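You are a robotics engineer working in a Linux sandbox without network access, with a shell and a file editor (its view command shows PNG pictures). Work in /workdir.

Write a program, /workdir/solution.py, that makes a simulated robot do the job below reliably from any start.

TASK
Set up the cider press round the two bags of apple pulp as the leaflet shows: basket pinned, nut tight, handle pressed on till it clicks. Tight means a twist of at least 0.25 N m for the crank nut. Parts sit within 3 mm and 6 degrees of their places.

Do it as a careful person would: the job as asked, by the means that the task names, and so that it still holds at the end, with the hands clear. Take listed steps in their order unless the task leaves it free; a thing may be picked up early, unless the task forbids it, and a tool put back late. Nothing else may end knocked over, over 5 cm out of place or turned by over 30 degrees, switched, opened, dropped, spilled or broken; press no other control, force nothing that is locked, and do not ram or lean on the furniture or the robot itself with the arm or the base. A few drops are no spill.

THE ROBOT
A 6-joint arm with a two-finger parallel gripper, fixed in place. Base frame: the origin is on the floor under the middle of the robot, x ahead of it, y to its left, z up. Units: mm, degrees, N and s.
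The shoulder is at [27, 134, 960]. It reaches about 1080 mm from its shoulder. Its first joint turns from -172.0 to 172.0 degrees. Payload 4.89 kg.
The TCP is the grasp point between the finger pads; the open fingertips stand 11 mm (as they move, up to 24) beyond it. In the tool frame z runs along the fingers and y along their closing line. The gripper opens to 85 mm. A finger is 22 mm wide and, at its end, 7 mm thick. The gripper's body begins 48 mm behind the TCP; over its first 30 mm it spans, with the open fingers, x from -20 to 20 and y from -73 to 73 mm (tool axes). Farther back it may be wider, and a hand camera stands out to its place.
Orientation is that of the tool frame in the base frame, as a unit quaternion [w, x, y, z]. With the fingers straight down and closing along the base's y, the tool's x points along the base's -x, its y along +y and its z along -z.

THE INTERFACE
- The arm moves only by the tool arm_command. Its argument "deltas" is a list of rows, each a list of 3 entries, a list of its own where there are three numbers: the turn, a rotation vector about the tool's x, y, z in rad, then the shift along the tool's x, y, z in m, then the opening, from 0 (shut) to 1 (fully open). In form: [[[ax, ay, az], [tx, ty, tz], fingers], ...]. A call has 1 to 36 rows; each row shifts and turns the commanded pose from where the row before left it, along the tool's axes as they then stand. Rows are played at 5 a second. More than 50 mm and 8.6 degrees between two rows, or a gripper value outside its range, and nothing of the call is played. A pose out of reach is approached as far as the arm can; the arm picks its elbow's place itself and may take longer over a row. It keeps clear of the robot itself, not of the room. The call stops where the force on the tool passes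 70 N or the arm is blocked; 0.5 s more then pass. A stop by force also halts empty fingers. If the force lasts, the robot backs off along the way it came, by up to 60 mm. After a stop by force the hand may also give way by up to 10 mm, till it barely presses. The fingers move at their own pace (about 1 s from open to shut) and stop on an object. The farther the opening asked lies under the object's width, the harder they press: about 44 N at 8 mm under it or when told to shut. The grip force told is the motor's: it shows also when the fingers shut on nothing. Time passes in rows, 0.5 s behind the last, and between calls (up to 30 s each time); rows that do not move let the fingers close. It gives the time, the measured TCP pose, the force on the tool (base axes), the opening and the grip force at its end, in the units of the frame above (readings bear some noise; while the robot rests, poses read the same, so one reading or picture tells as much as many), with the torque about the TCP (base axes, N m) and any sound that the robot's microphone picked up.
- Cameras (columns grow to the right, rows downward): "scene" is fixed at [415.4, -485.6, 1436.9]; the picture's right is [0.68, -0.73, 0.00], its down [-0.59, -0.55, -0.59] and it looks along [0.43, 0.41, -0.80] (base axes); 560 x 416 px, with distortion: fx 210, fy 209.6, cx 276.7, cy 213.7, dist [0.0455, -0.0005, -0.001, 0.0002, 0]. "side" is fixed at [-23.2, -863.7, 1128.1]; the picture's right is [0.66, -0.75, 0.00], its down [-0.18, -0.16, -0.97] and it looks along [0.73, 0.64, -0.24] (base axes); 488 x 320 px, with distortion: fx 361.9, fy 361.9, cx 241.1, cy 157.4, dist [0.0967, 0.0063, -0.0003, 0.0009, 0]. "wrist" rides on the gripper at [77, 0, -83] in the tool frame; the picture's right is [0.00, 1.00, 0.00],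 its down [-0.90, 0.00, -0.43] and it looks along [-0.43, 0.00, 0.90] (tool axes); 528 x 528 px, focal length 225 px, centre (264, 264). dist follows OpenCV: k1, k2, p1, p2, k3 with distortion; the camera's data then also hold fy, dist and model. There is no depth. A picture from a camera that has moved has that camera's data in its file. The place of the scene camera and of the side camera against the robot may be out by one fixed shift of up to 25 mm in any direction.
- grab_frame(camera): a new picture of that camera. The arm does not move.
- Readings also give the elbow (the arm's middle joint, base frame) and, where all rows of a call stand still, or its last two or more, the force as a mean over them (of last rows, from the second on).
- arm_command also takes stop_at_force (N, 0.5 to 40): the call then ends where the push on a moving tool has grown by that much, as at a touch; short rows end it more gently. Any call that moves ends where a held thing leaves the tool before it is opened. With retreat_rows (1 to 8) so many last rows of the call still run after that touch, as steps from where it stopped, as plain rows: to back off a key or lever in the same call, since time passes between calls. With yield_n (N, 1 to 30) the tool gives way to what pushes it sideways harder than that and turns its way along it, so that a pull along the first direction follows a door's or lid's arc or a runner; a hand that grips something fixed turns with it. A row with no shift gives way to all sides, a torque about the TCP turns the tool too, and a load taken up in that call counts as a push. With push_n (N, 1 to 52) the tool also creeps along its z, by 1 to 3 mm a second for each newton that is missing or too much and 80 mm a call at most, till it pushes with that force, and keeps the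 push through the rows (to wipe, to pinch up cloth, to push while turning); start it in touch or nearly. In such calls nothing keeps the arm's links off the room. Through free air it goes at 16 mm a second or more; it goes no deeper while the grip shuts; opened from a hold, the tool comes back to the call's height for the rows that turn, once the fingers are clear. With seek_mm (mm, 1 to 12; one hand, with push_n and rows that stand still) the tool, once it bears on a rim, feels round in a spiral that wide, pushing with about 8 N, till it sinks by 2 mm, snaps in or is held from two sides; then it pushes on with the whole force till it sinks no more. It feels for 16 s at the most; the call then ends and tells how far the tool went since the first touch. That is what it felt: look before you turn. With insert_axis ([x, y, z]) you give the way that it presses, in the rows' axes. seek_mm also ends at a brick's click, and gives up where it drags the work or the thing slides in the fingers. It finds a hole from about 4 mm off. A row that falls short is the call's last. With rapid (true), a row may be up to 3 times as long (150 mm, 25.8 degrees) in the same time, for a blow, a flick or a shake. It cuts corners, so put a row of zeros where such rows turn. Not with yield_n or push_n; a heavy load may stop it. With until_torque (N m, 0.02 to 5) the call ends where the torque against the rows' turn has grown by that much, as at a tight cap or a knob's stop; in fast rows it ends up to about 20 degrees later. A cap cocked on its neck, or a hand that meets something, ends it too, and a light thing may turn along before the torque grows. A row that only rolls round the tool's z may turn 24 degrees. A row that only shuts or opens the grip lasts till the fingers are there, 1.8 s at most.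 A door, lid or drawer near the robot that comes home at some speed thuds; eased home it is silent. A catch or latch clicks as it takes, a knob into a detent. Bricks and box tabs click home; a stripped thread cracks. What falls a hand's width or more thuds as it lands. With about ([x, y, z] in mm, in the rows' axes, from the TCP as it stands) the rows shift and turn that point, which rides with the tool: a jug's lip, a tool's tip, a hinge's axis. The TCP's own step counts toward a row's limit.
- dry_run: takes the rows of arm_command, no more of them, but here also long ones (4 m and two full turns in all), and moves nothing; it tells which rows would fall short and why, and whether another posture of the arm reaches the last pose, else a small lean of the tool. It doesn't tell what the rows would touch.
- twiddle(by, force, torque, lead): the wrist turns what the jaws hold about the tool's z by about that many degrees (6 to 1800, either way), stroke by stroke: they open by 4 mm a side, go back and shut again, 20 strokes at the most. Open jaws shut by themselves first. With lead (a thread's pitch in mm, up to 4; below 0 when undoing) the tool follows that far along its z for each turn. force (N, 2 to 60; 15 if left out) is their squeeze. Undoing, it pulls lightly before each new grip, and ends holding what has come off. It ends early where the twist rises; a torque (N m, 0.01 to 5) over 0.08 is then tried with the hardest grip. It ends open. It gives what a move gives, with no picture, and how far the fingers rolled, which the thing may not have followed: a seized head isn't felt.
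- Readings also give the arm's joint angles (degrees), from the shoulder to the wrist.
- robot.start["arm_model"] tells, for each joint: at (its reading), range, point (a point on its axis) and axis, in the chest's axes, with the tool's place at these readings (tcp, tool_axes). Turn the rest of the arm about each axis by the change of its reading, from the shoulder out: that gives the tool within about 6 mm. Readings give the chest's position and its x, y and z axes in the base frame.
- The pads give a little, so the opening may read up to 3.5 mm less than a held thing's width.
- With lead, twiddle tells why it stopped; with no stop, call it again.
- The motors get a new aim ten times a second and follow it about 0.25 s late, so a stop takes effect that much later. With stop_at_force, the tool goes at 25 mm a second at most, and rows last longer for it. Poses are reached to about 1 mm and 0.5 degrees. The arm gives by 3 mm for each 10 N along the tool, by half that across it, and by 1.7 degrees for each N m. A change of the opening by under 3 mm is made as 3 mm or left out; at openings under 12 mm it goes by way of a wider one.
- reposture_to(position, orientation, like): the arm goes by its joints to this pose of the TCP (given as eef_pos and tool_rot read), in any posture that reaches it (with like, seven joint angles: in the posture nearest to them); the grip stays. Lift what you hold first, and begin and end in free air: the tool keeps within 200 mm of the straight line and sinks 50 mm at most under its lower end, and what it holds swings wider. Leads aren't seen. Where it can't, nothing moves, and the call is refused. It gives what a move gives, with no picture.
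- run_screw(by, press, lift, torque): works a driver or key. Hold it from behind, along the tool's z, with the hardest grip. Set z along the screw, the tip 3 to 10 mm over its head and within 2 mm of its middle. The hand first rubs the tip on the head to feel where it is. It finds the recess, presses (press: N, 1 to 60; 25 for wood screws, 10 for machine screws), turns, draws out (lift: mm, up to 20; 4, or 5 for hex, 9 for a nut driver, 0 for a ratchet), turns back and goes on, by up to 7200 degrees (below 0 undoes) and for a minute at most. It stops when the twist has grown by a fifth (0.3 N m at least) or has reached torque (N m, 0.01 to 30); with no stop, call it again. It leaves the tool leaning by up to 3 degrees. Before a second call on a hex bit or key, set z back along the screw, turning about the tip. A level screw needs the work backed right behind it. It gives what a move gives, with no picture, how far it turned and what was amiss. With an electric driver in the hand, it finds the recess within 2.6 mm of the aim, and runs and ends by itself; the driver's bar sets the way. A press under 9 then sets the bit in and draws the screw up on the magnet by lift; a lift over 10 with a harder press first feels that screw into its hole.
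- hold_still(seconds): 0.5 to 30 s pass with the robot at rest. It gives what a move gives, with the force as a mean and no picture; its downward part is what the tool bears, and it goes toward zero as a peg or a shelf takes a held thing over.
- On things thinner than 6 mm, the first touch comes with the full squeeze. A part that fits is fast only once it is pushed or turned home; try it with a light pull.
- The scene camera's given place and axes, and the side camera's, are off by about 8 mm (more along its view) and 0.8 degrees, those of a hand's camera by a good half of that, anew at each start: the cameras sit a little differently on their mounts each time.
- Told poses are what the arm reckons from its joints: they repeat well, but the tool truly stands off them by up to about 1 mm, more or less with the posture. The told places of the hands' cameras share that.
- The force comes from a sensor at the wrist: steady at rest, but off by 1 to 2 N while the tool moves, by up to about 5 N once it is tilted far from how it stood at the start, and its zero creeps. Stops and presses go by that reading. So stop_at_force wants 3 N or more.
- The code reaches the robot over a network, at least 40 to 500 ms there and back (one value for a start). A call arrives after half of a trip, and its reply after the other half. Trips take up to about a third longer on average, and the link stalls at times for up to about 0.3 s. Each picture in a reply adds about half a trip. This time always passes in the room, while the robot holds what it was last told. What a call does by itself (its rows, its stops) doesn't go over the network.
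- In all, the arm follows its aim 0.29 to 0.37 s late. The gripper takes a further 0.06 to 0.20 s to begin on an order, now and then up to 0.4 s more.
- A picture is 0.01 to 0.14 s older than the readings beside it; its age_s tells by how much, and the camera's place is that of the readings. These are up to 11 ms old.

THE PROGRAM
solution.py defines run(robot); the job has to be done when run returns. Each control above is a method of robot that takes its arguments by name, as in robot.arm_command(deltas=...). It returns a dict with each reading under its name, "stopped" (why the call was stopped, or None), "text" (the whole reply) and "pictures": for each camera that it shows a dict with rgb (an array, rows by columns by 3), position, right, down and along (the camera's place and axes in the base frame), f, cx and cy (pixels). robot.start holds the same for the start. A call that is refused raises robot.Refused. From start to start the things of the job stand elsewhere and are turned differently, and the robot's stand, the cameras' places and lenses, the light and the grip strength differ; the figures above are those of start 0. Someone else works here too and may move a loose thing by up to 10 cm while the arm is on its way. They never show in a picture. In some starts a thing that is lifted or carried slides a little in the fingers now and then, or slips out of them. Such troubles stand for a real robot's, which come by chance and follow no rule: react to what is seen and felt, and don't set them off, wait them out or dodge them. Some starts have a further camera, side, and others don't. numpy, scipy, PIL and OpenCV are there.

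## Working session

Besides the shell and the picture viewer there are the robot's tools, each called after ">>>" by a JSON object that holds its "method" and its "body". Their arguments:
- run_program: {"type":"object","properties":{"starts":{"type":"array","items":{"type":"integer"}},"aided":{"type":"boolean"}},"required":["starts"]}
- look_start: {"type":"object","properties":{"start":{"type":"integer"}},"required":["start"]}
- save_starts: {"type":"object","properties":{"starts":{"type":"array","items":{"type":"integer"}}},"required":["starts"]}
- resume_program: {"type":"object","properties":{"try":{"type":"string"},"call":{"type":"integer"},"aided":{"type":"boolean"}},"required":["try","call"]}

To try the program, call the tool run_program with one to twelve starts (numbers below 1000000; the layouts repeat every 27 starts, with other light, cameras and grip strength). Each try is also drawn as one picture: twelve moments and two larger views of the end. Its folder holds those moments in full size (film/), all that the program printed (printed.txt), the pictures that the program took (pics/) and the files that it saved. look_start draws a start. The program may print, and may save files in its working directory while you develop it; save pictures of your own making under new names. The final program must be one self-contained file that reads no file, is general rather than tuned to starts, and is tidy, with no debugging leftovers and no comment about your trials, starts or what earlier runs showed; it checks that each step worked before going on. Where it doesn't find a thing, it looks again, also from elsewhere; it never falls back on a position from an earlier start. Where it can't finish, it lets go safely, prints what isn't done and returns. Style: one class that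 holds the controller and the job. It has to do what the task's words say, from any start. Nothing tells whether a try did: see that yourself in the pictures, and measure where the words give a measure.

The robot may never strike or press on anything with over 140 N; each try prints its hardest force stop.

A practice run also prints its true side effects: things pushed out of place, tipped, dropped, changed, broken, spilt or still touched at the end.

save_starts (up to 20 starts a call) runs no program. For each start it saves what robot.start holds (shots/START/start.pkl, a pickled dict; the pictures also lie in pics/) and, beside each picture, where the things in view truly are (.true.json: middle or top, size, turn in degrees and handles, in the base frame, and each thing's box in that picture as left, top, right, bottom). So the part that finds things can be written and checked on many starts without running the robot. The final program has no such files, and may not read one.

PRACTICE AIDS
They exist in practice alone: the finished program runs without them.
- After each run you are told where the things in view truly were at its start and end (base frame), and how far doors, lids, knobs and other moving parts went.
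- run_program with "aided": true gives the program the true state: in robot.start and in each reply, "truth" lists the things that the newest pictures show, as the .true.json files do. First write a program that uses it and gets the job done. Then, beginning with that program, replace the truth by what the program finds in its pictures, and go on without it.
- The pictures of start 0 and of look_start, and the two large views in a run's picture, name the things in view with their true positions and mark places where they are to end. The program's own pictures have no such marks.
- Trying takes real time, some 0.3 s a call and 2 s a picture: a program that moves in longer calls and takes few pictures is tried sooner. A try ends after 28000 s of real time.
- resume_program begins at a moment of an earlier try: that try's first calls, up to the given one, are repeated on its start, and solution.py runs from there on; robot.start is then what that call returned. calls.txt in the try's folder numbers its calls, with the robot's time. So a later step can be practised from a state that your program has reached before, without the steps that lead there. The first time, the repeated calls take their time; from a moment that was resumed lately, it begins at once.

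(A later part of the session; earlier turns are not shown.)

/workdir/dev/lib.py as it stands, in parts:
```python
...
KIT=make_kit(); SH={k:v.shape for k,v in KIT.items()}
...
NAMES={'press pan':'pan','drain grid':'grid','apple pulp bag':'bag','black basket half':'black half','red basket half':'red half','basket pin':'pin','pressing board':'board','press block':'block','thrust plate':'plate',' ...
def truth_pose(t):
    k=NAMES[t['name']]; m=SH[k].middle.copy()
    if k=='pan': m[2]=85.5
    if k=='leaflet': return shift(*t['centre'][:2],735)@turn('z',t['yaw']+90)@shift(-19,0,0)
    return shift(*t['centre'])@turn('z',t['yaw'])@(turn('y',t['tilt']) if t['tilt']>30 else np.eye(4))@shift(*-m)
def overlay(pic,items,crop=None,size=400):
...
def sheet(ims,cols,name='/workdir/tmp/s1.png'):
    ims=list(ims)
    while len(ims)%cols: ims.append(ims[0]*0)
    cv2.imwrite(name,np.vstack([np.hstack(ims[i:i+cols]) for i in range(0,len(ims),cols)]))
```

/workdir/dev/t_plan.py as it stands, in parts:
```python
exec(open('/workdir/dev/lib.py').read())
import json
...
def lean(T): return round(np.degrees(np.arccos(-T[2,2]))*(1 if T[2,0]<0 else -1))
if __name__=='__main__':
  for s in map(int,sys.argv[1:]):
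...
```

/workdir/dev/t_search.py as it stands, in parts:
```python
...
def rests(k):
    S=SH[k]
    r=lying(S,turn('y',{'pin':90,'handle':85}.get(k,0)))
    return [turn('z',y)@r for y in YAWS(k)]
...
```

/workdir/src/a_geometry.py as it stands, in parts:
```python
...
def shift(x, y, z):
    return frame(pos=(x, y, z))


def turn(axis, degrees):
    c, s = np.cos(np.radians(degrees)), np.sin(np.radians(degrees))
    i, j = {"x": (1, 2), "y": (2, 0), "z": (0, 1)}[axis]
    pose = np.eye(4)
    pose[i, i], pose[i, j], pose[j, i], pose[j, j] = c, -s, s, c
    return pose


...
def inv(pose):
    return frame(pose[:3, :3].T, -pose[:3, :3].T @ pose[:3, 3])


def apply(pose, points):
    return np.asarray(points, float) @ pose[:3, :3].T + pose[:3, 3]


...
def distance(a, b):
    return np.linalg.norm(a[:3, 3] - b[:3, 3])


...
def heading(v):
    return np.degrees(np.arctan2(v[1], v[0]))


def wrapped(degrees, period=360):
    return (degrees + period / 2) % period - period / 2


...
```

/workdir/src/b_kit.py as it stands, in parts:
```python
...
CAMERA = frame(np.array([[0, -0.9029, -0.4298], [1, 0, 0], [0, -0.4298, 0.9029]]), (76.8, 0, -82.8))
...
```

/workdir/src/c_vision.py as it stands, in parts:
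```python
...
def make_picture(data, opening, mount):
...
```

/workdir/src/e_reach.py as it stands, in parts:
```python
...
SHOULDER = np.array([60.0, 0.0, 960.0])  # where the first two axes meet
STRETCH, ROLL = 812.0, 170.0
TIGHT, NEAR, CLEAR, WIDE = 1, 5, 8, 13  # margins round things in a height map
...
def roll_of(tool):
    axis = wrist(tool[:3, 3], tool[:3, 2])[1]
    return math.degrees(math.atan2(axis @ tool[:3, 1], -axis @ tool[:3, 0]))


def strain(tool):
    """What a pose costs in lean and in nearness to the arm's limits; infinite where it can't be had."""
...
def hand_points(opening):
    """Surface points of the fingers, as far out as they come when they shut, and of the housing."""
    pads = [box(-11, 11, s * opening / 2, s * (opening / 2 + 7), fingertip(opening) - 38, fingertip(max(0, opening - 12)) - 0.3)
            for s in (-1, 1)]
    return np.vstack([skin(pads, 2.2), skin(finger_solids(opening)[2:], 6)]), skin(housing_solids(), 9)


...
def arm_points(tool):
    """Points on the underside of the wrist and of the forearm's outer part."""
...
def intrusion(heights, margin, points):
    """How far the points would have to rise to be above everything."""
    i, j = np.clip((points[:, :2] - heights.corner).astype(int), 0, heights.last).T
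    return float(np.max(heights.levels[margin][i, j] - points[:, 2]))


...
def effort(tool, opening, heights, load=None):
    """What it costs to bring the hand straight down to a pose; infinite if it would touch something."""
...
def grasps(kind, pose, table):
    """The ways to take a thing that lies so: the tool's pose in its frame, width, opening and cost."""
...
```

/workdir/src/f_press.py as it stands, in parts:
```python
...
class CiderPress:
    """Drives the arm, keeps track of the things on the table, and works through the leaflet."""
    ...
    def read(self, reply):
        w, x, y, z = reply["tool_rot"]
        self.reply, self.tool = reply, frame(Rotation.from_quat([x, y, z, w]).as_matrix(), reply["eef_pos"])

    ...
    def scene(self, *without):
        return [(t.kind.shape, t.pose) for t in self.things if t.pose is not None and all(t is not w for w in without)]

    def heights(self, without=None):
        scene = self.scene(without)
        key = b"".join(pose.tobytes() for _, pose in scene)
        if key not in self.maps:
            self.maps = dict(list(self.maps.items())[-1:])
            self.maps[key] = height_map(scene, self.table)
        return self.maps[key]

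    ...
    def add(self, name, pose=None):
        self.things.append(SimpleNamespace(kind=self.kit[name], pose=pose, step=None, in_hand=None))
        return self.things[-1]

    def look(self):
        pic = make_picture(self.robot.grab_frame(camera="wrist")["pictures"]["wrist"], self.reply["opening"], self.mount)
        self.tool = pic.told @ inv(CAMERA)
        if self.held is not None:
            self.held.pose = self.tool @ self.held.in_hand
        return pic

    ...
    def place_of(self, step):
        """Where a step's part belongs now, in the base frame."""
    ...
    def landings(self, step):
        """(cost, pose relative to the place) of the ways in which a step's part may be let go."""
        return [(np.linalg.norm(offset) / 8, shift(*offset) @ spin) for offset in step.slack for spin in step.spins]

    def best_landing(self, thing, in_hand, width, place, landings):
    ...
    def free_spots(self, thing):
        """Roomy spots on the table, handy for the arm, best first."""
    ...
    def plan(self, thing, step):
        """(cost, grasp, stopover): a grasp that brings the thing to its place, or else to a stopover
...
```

View /workdir/runs/010_start39/film.png

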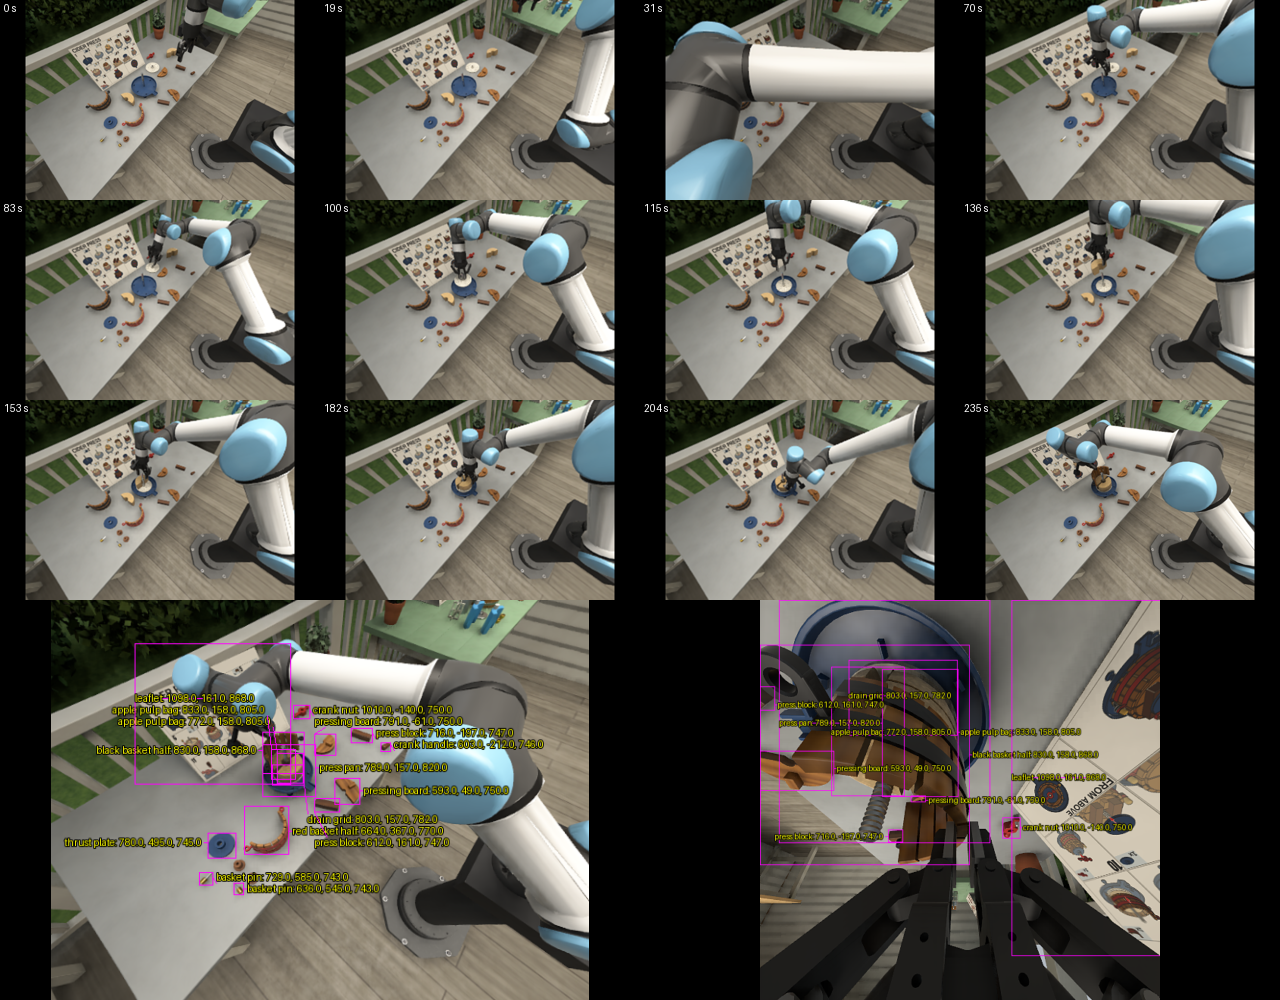

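```bash
cd /workdir && cat > dev/show.py <<'E'
# usage: show.py RUN pic[:kind] ...   overlays of the believed poses on the pictures
exec(open('/workdir/dev/lib.py').read())
def load(run):
    r=pickle.load(open(f'/workdir/runs/{run}/rec.pkl','rb')); return r
def pic_of(r,k):
    s=r['shots'][k]; return make_picture(r['log'][s['call']][2]['pictures']['wrist'],s['opening'],s['mount'])
if __name__=='__main__':
    r=load(sys.argv[1]); ims=[]; size=int(os.environ.get('S',420))
    for a in sys.argv[2:]:
        k,_,kind=a.partition(':'); s=r['shots'][int(k)]; pic=pic_of(r,int(k))
        st=[(n,p) for n,p in (s.get('after') or s['things'] or r['things']) if p is not None and n!='leaflet']
        c=None
        if kind:
            tool=pic.told@inv(CAMERA); c=min((i for i,(n,p) in enumerate(st) if n.startswith(kind)),key=lambda i:distance(st[i][1],tool))
        im=overlay(pic,[(SH[n],p) for n,p in st],c,size); cv2.putText(im,a,(4,16),0,.55,(0,0,255),2); ims.append(im)
    sheet(ims,min(len(ims),int(os.environ.get('C',3))))
E
S=520 C=2 python3 dev/show.py 010_start39 35 36
```

```text
(no output)
```

View /workdir/tmp/s1.png

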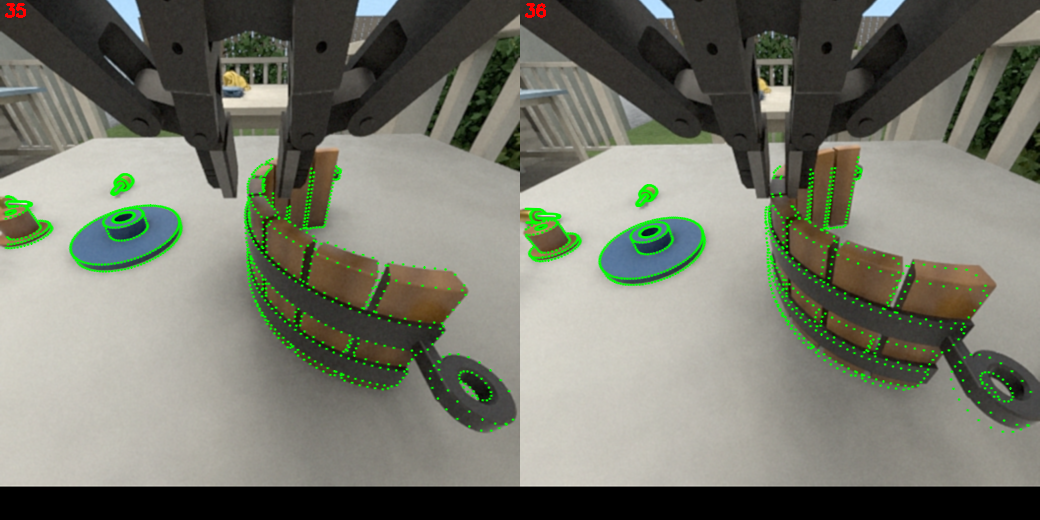

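```bash
cd /workdir && cat dev/t_plan.py; python3 - <<'E'
exec(open('/workdir/dev/lib.py').read())
import json
for run in ['009_start36','009_start37','009_start38','010_start39','010_start40','010_start41']:
    r=pickle.load(open(f'/workdir/runs/{run}/rec.pkl','rb'))
    st=dict(r['things']); 
    pan=[p for n,p in r['things'] if n=='pan'][0]; lf=st['leaflet']
    rel=inv(pan)@lf
    print(run, pan[:3,3], '%.0f'%heading(pan[:,0]), rel[:3,3], '%.1f'%heading(rel[:,0]))
print(sorted(os.listdir('shots/5')), sorted(os.listdir('shots/5/pics')))
E
```

```text
exec(open('/workdir/dev/lib.py').read())
import json
def world(s):
    st=pickle.load(open(f'shots/{s}/start.pkl','rb')); th={}
    for f in glob.glob(f'shots/{s}/pics/*.true.json'):
        j=json.load(open(f)); j=j if isinstance(j,list) else j.get('things',j)
        for t in j: th[(t['name'],tuple(t['centre']))]=t
    c=CiderPress(SimpleNamespace(start=st)); c.table=735.
    for t in th.values():
        k=NAMES[t['name']]; P=truth_pose(t)
        if k in('pin','handle'): P=shift(*t['centre'][:2],735)@turn('z',t['yaw'])@KIT[k].rests[0]
        else: P[2,3]=735
        x=c.add(k,P)
        if k=='pan': c.pan=x
    b=45*round(heading(c.pan.pose[:2,3])/45)
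    c.add('leaflet',shift(*c.pan.pose[:3,3])@turn('z',b)@shift(190,0,0))
    c.area=cv2.convexHull(np.vstack([apply(p,S.vertices)[:,:2] for S,p in c.scene()]).astype(np.float32))
    return c
def lean(T): return round(np.degrees(np.arccos(-T[2,2]))*(1 if T[2,0]<0 else -1))
if __name__=='__main__':
  for s in map(int,sys.argv[1:]):
    c=world(s); line=f'{s}:'; t0=time.time()
    for step in c.steps:
        for k in range(2):
            pl=[(c.plan(t,step),t) for t in c.things if t.kind.name==step.kind and t.step is None]
            (cost,g,stop),t=min(pl,key=lambda p:p[0][0])
            if g is None: line+=f' {step.kind}:FAIL'; break
            if stop is None:
                cc,L=c.best_landing(t,inv(g.tool),g.width,c.place_of(step),c.landings(step))
                line+=f' {step.kind[:5]}:{cost:.1f}({lean(t.pose@g.tool)},{lean(c.place_of(step)@L@g.tool)}'+(f',+{np.linalg.norm(L[:3,3]):.0f})' if L[:3,3].any() else ')'); break
            line+=f' S({lean(t.pose@g.tool)})'; t.pose=stop
        t.step=step; step.thing=t; t.pose=c.place_of(step)
        if step.kind=='nut': t.pose=c.pan.pose@shift(0,0,154)
    print(line,'%.0fs'%(time.time()-t0),flush=True)
009_start36 [699.95 -50.82 734.93] -90 [-37.05 219.3   -1.9 ] 97.0
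009_start37 [ 424.37 -565.41  734.67] -135 [-55.23 221.27  -1.93] 90.0
009_start38 [ 454.82 -571.08  734.06] -138 [ -5.19 167.88  -1.26] 104.2
010_start39 [802.31 157.46 735.12] -89 [-11.86 196.82  -1.73] 83.9
010_start40 [656.64 503.1  735.09] -44 [ 30.33 188.91  -1.65] 90.2
010_start41 [ 762.94 -236.03  733.96] 76 [  59.4  -205.52   -0.66] -70.0
['pics', 'start.pkl'] ['000_scene.json', '000_scene.png', '000_scene.true.json', '000_side.json', '000_side.png', '000_side.true.json', '000_wrist.json', '000_wrist.png', '000_wrist.true.json']
```

```bash
cd /workdir && cat > dev/t_plan.py <<'E'
exec(open('/workdir/dev/lib.py').read())
import json
def world(s):
    if not s.isdigit():
        r=pickle.load(open(f'/workdir/runs/{s}/rec.pkl','rb')); c=CiderPress(SimpleNamespace(start=r['log'][0][2])); c.table=r['table']; c.area=r['area']
        st=r.get('survey') or next((x['things'] for x in r['shots'][16:] if x['things'] and all(p is not None for _,p in x['things'])),r['things'])
        for k,P in st:
            x=c.add(k,P)
            if k=='pan': c.pan=x
        return c
    st=pickle.load(open(f'shots/{s}/start.pkl','rb')); th={}
    for f in glob.glob(f'shots/{s}/pics/*.true.json'):
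        j=json.load(open(f)); j=j if isinstance(j,list) else j.get('things',j)
        for t in j: th[(t['name'],tuple(t['centre']))]=t
    c=CiderPress(SimpleNamespace(start=st)); c.table=735.
    for t in th.values():
        k=NAMES[t['name']]; P=truth_pose(t)
        if k in('pin','handle'): P=shift(*t['centre'][:2],735)@turn('z',t['yaw'])@KIT[k].rests[0]
        else: P[2,3]=735
        x=c.add(k,P)
        if k=='pan': c.pan=x
    b=45*round(heading(c.pan.pose[:2,3])/45)
    c.add('leaflet',shift(*c.pan.pose[:3,3])@turn('z',b)@shift(200,0,0))
    c.area=cv2.convexHull(np.vstack([apply(p,S.vertices)[:,:2] for S,p in c.scene()]).astype(np.float32))
    return c
def lean(T): return round(np.degrees(np.arccos(min(1,-T[2,2])))*(1 if T[2,0]<0 else -1))
def advance(c,step,t):
    t.step=step; step.thing=t; t.pose=c.place_of(step)
    if step.kind=='nut': t.pose=c.pan.pose@shift(0,0,154)
if __name__=='__main__':
  for s in sys.argv[1:]:
    c=world(s); line=f'{s}:'; t0=time.time()
    for step in c.steps:
        if not [t for t in c.things if t.kind.name==step.kind and t.step is None]: line+=' missing '+step.kind; break
        for k in range(2):
            pl=[(c.plan(t,step),t) for t in c.things if t.kind.name==step.kind and t.step is None]
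            (cost,g,stop),t=min(pl,key=lambda p:p[0][0])
            if g is None: line+=f' {step.kind}:FAIL'; break
            if stop is None:
                cc,L=c.best_landing(t,inv(g.tool),g.width,c.place_of(step),c.landings(step))
                line+=f' {step.kind[:5]}:{cost:.1f}({lean(t.pose@g.tool)},{lean(c.place_of(step)@L@g.tool)}'+(f',+{np.linalg.norm(L[:3,3]):.0f})' if L[:3,3].any() else ')'); break
            line+=f' S({lean(t.pose@g.tool)})'; t.pose=stop
        advance(c,step,t)
    print(line,'%.0fs'%(time.time()-t0),flush=True)
E
python3 dev/t_plan.py 009_start36 009_start37 009_start38 > tmp/a.txt & python3 dev/t_plan.py 010_start39 010_start40 010_start41; wait; cat tmp/a.txt
```

```text
010_start39: grid:2.5(-30,-30,+3) bag:0.7(-10,-10) bag:2.6(-5,-5,+9) black:2.0(30,30) red h:1.0(0,0) pin:4.1(40,-50,+6) S(5) pin:3.5(-50,40,+3) board:0.2(-5,-5) board:0.0(5,5) block:1.7(0,0) block:1.7(0,0) plate:0.3(0,0) nut:FAIL handl:2.2(45,-40) 25s
010_start40: grid:2.6(-30,-30,+3) bag:0.7(-10,-10) bag:2.4(-5,-5,+9) black:1.0(0,0) red h:1.0(0,0) pin:3.3(-60,30,+3) pin:4.9(25,-65,+6) board:0.0(-5,-5) board:0.1(5,5) block:1.8(0,0) block:FAIL plate:0.3(5,5) nut:0.7(5,5) handl:2.2(40,-45) 29s
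010_start41: grid:2.6(45,45) bag:0.7(-10,-10) bag:2.4(-5,-5,+9) black:1.5(5,5) red h:1.0(0,0) pin:3.7(40,-50,+6) pin:3.6(-60,30,+3) board:0.1(5,5) board:0.1(-5,-5) block:1.7(0,0) block:3.9(40,40) plate:0.3(0,0) S(20) nut:0.4(0,0) handl:2.1(40,-45) 17s
009_start36: grid:2.4(-30,-30,+3) bag:0.5(-10,-10) bag:2.3(-5,-5,+9) black:1.0(0,0) red h:0.9(0,0) pin:4.2(-35,55,+3) S(-10) pin:3.7(40,-50,+6) board:0.3(-5,-5) board:0.1(5,5) block:1.7(-10,-10) block:1.8(0,0) plate:0.3(0,0) nut:0.4(0,0) handl:2.2(40,-45) 25s
009_start37: grid:2.5(-25,-25) bag:0.6(-10,-10) bag:2.4(-5,-5,+9) black:1.1(0,0) red h:0.9(0,0) pin:3.6(-50,40,+3) pin:4.0(-45,45,+3) board:0.4(-5,-5) board:0.0(5,5) block:1.7(0,0) block:FAIL plate:0.3(0,0) nut:0.6(5,5) S(5) handl:2.1(-45,40) 32s
009_start38: grid:2.5(-30,-30,+3) bag:0.6(-10,-10) bag:2.3(-5,-5,+9) black:1.0(0,0) red h:1.1(0,0) pin:3.7(40,-50,+6) pin:3.9(40,-50,+3) board:0.1(-5,-5) board:0.0(5,5) block:1.7(10,10) block:1.8(0,0) plate:0.3(0,0) S(20) nut:0.4(0,0) handl:2.1(-45,40) 19s
```

```bash
cd /workdir && cat > dev/t_why.py <<'E'
__name__='x'; exec(open('/workdir/dev/t_plan.py').read())
def why(c,tool,opening,heights,load=None):
    if not np.isfinite(strain(tool)):
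        return 'lean' if tool[2,2]>-.4 else 'roll' if abs(roll_of(tool))>ROLL else 'stretch'
    fingers, housing = (apply(tool, points) for points in hand_points(round(opening)))
    if intrusion(heights, TIGHT, fingers) > -0.3: return 'fingers'
    if intrusion(heights, NEAR, housing) > -4: return 'housing'
    if intrusion(heights, WIDE, arm_points(tool))>-3: return 'arm'
    if not np.isfinite(effort(tool,opening,heights,load)): return 'hover'
    return 'ok'
from collections import Counter
def explain(c,step,t):
    H=c.heights(t); opts=grasps(t.kind,t.pose,c.table)
    print(step.label,'at',t.pose[:3,3],'rel pan',(inv(c.pan.pose)@t.pose)[:3,3],'r %.0f'%np.linalg.norm(t.pose[:2,3]-SHOULDER[:2]),len(opts))
    by={}
    for g in opts:
        a=why(c,t.pose@g.tool,g.opening,H); b=c.best_landing(t,inv(g.tool),g.width,c.place_of(step),c.landings(step))[0]
        by.setdefault(lean(t.pose@g.tool),Counter())[a+('+' if np.isfinite(b) else '-')]+=1
    for k in sorted(by): print('  ',k,dict(by[k]))
    print('spots',np.array(c.free_spots(t)).round())
if len(sys.argv)>1:
  for a in sys.argv[1:]:
    s,k=a.split(':'); c=world(s); k=int(k)
    for step in c.steps[:k]:
        ts=[t for t in c.things if t.kind.name==step.kind and t.step is None]
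        advance(c,step,min(ts,key=lambda t:np.linalg.norm(t.pose[:2,3]-SHOULDER[:2])))
    step=c.steps[k]; explain(c,step,[t for t in c.things if t.kind.name==step.kind and t.step is None][0])
E
python3 dev/t_why.py 010_start39:12 010_start40:10 009_start37:10; tail -12 runs/010_start41/log.txt | cut -c1-160
```

```text
crank nut at [1010.9  -147.12  734.97] rel pan [307.36 203.88   0.04] r 962 88
   -60 {'stretch-': 4}
   -55 {'stretch-': 4}
   -50 {'stretch-': 4}
   -45 {'stretch-': 4}
   -40 {'stretch-': 4}
   -35 {'stretch-': 4}
   -30 {'stretch-': 4}
   -25 {'stretch-': 4}
   -20 {'stretch-': 4}
   -15 {'stretch-': 4}
   -10 {'stretch-': 4}
   -5 {'stretch+': 4}
   0 {'stretch+': 4}
   5 {'stretch+': 4}
   10 {'stretch-': 4}
   15 {'stretch-': 4}
   20 {'stretch-': 4}
   25 {'stretch-': 4}
   30 {'stretch-': 4}
   35 {'stretch-': 4}
   40 {'stretch-': 4}
   45 {'stretch-': 4}
spots [[ 679.  -49.]
 [ 715. -109.]
 [ 631.   -1.]
 [ 619.  287.]
 [ 763.  -61.]
 [ 739. -169.]
 [ 619.  -61.]
 [ 787. -121.]
 [ 739. -241.]
 [ 799. -181.]]
right block at [973.47 399.56 734.81] rel pan [299.03 145.72  -0.  ] r 997 1260
   -60 {'stretch-': 48, 'stretch+': 8}
   -55 {'stretch-': 48, 'stretch+': 8}
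   -50 {'stretch-': 48, 'stretch+': 8}
   -45 {'stretch-': 48, 'stretch+': 8}
   -40 {'stretch-': 48, 'stretch+': 8}
   -35 {'stretch-': 52, 'stretch+': 4}
   -30 {'stretch-': 52, 'stretch+': 4}
   -25 {'stretch-': 52, 'stretch+': 4}
   -20 {'stretch-': 48, 'stretch+': 8}
   -15 {'stretch-': 48, 'stretch+': 8}
   -10 {'stretch-': 48, 'stretch+': 8}
   -5 {'stretch-': 44, 'stretch+': 12}
   0 {'stretch-': 48, 'stretch+': 8}
   5 {'stretch-': 44, 'stretch+': 12}
   10 {'stretch-': 48, 'stretch+': 8}
   15 {'stretch-': 48, 'stretch+': 8}
   20 {'stretch-': 48, 'stretch+': 8}
   25 {'stretch-': 52, 'stretch+': 4}
   30 {'stretch-': 52, 'stretch+': 4}
   35 {'stretch-': 52, 'stretch+': 4}
   40 {'stretch-': 48, 'stretch+': 8}
   45 {'stretch-': 48, 'stretch+': 8}
   50 {'stretch-': 20, 'stretch+': 8}
spots [[431. 500.]
 [371. 524.]
 [599. 308.]
 [443. 440.]
 [443. 560.]
 [791. 164.]
 [755. 308.]
 [779. 248.]
 [539. 320.]
 [455. 620.]]
right block at [ 401.91 -955.72  734.66] rel pan [291.78 260.21  -0.01] r 1015 1260
   -60 {'stretch-': 48, 'stretch+': 8}
   -55 {'stretch-': 48, 'stretch+': 8}
   -50 {'stretch-': 48, 'stretch+': 8}
   -45 {'stretch-': 48, 'stretch+': 8}
   -40 {'stretch-': 48, 'stretch+': 8}
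   -35 {'stretch-': 52, 'stretch+': 4}
   -30 {'stretch-': 52, 'stretch+': 4}
   -25 {'stretch-': 52, 'stretch+': 4}
   -20 {'stretch-': 52, 'stretch+': 4}
   -15 {'stretch-': 48, 'stretch+': 8}
   -10 {'stretch-': 48, 'stretch+': 8}
   -5 {'stretch-': 44, 'stretch+': 12}
   0 {'stretch-': 48, 'stretch+': 8}
   5 {'stretch-': 44, 'stretch+': 12}
   10 {'stretch-': 48, 'stretch+': 8}
   15 {'stretch-': 48, 'stretch+': 8}
   20 {'stretch-': 52, 'stretch+': 4}
   25 {'stretch-': 52, 'stretch+': 4}
   30 {'stretch-': 52, 'stretch+': 4}
   35 {'stretch-': 52, 'stretch+': 4}
   40 {'stretch-': 48, 'stretch+': 8}
   45 {'stretch-': 48, 'stretch+': 8}
   50 {'stretch-': 20, 'stretch+': 8}
spots [[ 197. -605.]
 [ 137. -617.]
 [ 185. -665.]
 [  89. -665.]
 [ 557. -377.]
 [ 149. -557.]
 [ 209. -545.]
 [ 245. -689.]
 [ 137. -713.]
 [ 197. -737.]]
312 549.5 pan 0.23 310 [-0.3 -0.5 -0. ] 0.05
313 551.1     arm 2  [761.5, -235.6, 949.6] F [-0.6, 0.2, -3.1] T [-0.03, -0.08, 0.02] o 29.6 22.8 q7 0.0  
314 552.1     arm 1  [761.5, -235.6, 949.6] F [-0.7, 0.1, -3.0] T [-0.01, -0.1, 0.02] o 29.6 23.3 q7 0.0  
315 555.5     arm 13 {'stop_at_force': 5} [761.7, -235.3, 899.4] F [-0.5, -0.3, -1.5] T [0.0, -0.05, 0.01] o 29.6 22.8 q7 0.0  
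315 555.5 lowered 0 0 [ 0.3  0.1 -0.2]
316 557.4     arm 1  [761.7, -235.3, 899.4] F [-0.2, -0.4, 0.3] T [0.05, -0.03, 0.02] o 35.5 0.1 q7 0.0  
317 559.2     arm 5  [761.2, -236.1, 919.2] F [-0.1, 0.0, 0.1] T [0.0, -0.02, 0.0] o 35.5 0.1 q7 -0.1  
318 560.7     arm 3  [761.3, -235.9, 943.7] F [-0.7, 0.1, -0.8] T [-0.02, -0.09, 0.01] o 35.5 0.1 q7 -0.1  
319 562.5     arm 1  [761.4, -235.9, 943.6] F [-0.7, -0.3, -0.8] T [0.04, -0.1, 0.01] o 85.2 0.0 q7 -0.1  
320 562.5     pic 84
320 562.5 pan 0.33 387 [-0.2 -0.9 -0. ] -0.08
320 562.5 misfit thrust plate 0.31 251 [ 0.  -0.8 -0.4] [   0.4   -0.4 -120.1]
```

```bash
cd /workdir && python3 - <<'E'
__name__='x'; exec(open('/workdir/dev/t_plan.py').read())
for s in range(27):
    c=world(str(s)); out=[]
    for t in c.things:
        k=t.kind.name
        if k in('leaflet',): continue
        m=apply(t.pose,t.kind.shape.middle); r=np.linalg.norm(m[:2]-SHOULDER[:2]); b=heading(m[:2]-SHOULDER[:2])
        if r>890 or r<400 or k=='pan':
            ax=heading(t.pose[:,2]) if k in('pin','handle') else heading(t.pose[:,0])
            out.append('%s %.0f/%.0f'%(k,r,wrapped(ax-b,360 if k=='pan' else 180)))
    print(s,len(c.things),'; '.join(out))
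E
```

```text
0 16 pan 754/-75; block 1039/-74; block 891/33; handle 949/74
1 16 pan 713/-84; plate 899/-87; nut 974/-62
2 16 pan 651/-82; nut 903/-51
3 16 pan 713/-81; bag 963/-29; block 1005/22
4 16 pan 738/-98; nut 995/44
5 16 pan 809/-87; grid 912/-15; bag 915/39; nut 972/-60
6 16 pan 709/-78; block 920/-34
7 16 pan 853/3; grid 932/-68; bag 918/24; black half 908/50; block 956/21; nut 990/-68
8 16 pan 752/-74; board 998/59; block 948/-12; block 911/-37
9 16 pan 629/-85
10 16 pan 660/-78; block 1014/15; nut 910/46
11 16 pan 682/-82; nut 973/-13
12 16 pan 746/-101; black half 971/61; nut 960/-83
13 16 pan 768/-84; pin 961/-30; block 996/12; plate 903/64; nut 924/6
14 16 pan 754/94; grid 916/-67; block 1023/-49; nut 955/-33
15 16 pan 736/-82; block 930/33; nut 981/-48
16 16 pan 684/-82; nut 947/6
17 16 pan 763/-87; grid 926/-65; nut 1009/44
18 16 pan 721/-92; black half 922/-89; plate 931/-46; nut 989/-71
19 16 pan 872/-80; grid 1031/-70; bag 924/80; board 913/-59; block 1068/-56; block 911/-71; nut 996/-56
20 16 pan 617/-82
21 16 pan 738/-89; bag 892/74; black half 931/-79; nut 933/-0
22 16 pan 658/-72; nut 948/-41
23 16 pan 611/-126; black half 975/-33; board 364/37
24 16 pan 687/-71; nut 947/3
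25 16 pan 644/-80; block 960/-29; nut 950/-8
26 16 pan 729/-86; bag 907/30; block 983/-34
```

```bash
cd /workdir && python3 - <<'E'
import sys; sys.argv=sys.argv[:1]
exec(open('/workdir/dev/t_why.py').read())
c=world('010_start41'); r=pickle.load(open('runs/010_start41/rec.pkl','rb'))
for t,(n,p) in zip(c.things,r['things']):
    if n in ('nut','plate','pan'): print(n,t.pose[:3,3],p[:3,3],heading(t.pose[:,0]),heading(p[:,0]))
    t.pose=p
nut=[t for t in c.things if t.kind.name=='nut'][0]
explain(c,c.steps[12],nut)
print(c.plan(nut,c.steps[12])[0])
E
```

```text
pan [ 762.03 -235.83  733.81] [ 762.94 -236.03  733.96] 76.10016782886738 75.95233123045665
plate [661.31 234.59 733.85] [ 763.86 -236.2   865.43] 1.3940598947816745 -43.92814265229572
nut [ 724.47 -693.6   733.84] [ 724.47 -693.6   733.84] 101.44203425311542 101.44203425311542
crank nut at [ 724.47 -693.6   733.84] rel pan [-484.48  -77.32   -0.19] r 961 88
   -60 {'stretch-': 2, 'ok-': 2}
   -55 {'stretch-': 2, 'ok-': 2}
   -50 {'stretch-': 2, 'ok-': 2}
   -45 {'stretch-': 2, 'ok-': 2}
   -40 {'stretch-': 2, 'ok-': 2}
   -35 {'stretch-': 2, 'ok-': 2}
   -30 {'stretch-': 2, 'ok-': 2}
   -25 {'stretch-': 2, 'ok-': 2}
   -20 {'stretch-': 2, 'ok-': 2}
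   -15 {'stretch-': 2, 'ok-': 2}
   -10 {'stretch-': 4}
   -5 {'stretch-': 4}
   0 {'stretch-': 4}
   5 {'stretch-': 4}
   10 {'stretch-': 4}
   15 {'ok-': 2, 'stretch-': 2}
   20 {'ok-': 2, 'stretch-': 2}
   25 {'ok-': 2, 'stretch-': 2}
   30 {'ok-': 2, 'stretch-': 2}
   35 {'ok-': 2, 'stretch-': 2}
   40 {'ok-': 2, 'stretch-': 2}
   45 {'ok-': 2, 'stretch-': 2}
spots [[ 560. -373.]
 [ 560. -445.]
 [ 620. -421.]
 [ 548. -313.]
 [ 668. -469.]
 [ 668.  -37.]
 [ 608.  -61.]
 [ 548. -241.]
 [ 560. -121.]
 [ 740. -469.]]
inf
```

```bash
cd /workdir && python3 - <<'E'
import sys; sys.argv=sys.argv[:1]
exec(open('/workdir/dev/t_why.py').read())
c=world('010_start41'); r=pickle.load(open('runs/010_start41/rec.pkl','rb'))
for t,(n,p) in zip(c.things,r['things']):
    t.pose=p
nut=[t for t in c.things if t.kind.name=='nut'][0]; step=c.steps[12]
print(c.pan.pose, np.linalg.det(c.pan.pose[:3,:3]))
rest=shift(0,0,c.table)@nut.kind.rests[0]; H=c.heights(nut)
for g in grasps(nut.kind,rest,c.table):
    if abs(lean(rest@g.tool))<3:
        print(g.cost,[why(c,c.place_of(step)@L@g.tool,40,H) for _,L in c.landings(step)][:8], (c.place_of(step)@g.tool)[2,2])
E
```

```text
[[   0.26   -1.04    0.    762.94]
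 [   1.04    0.26    0.   -236.03]
 [  -0.      0.      0.98  733.96]
 [   0.      0.      0.      1.  ]] 1.1279833659014145
0 ['ok', 'ok', 'ok', 'ok', 'ok', 'ok', 'ok', 'ok'] -0.9838156350929071
0.5 ['ok', 'ok', 'ok', 'ok', 'ok', 'ok', 'ok', 'ok'] -0.9838156350929071
0 ['ok', 'ok', 'ok', 'ok', 'ok', 'roll', 'ok', 'ok'] -0.9838156350929071
0.5 ['ok', 'ok', 'ok', 'ok', 'ok', 'roll', 'ok', 'ok'] -0.9838156350929071
```

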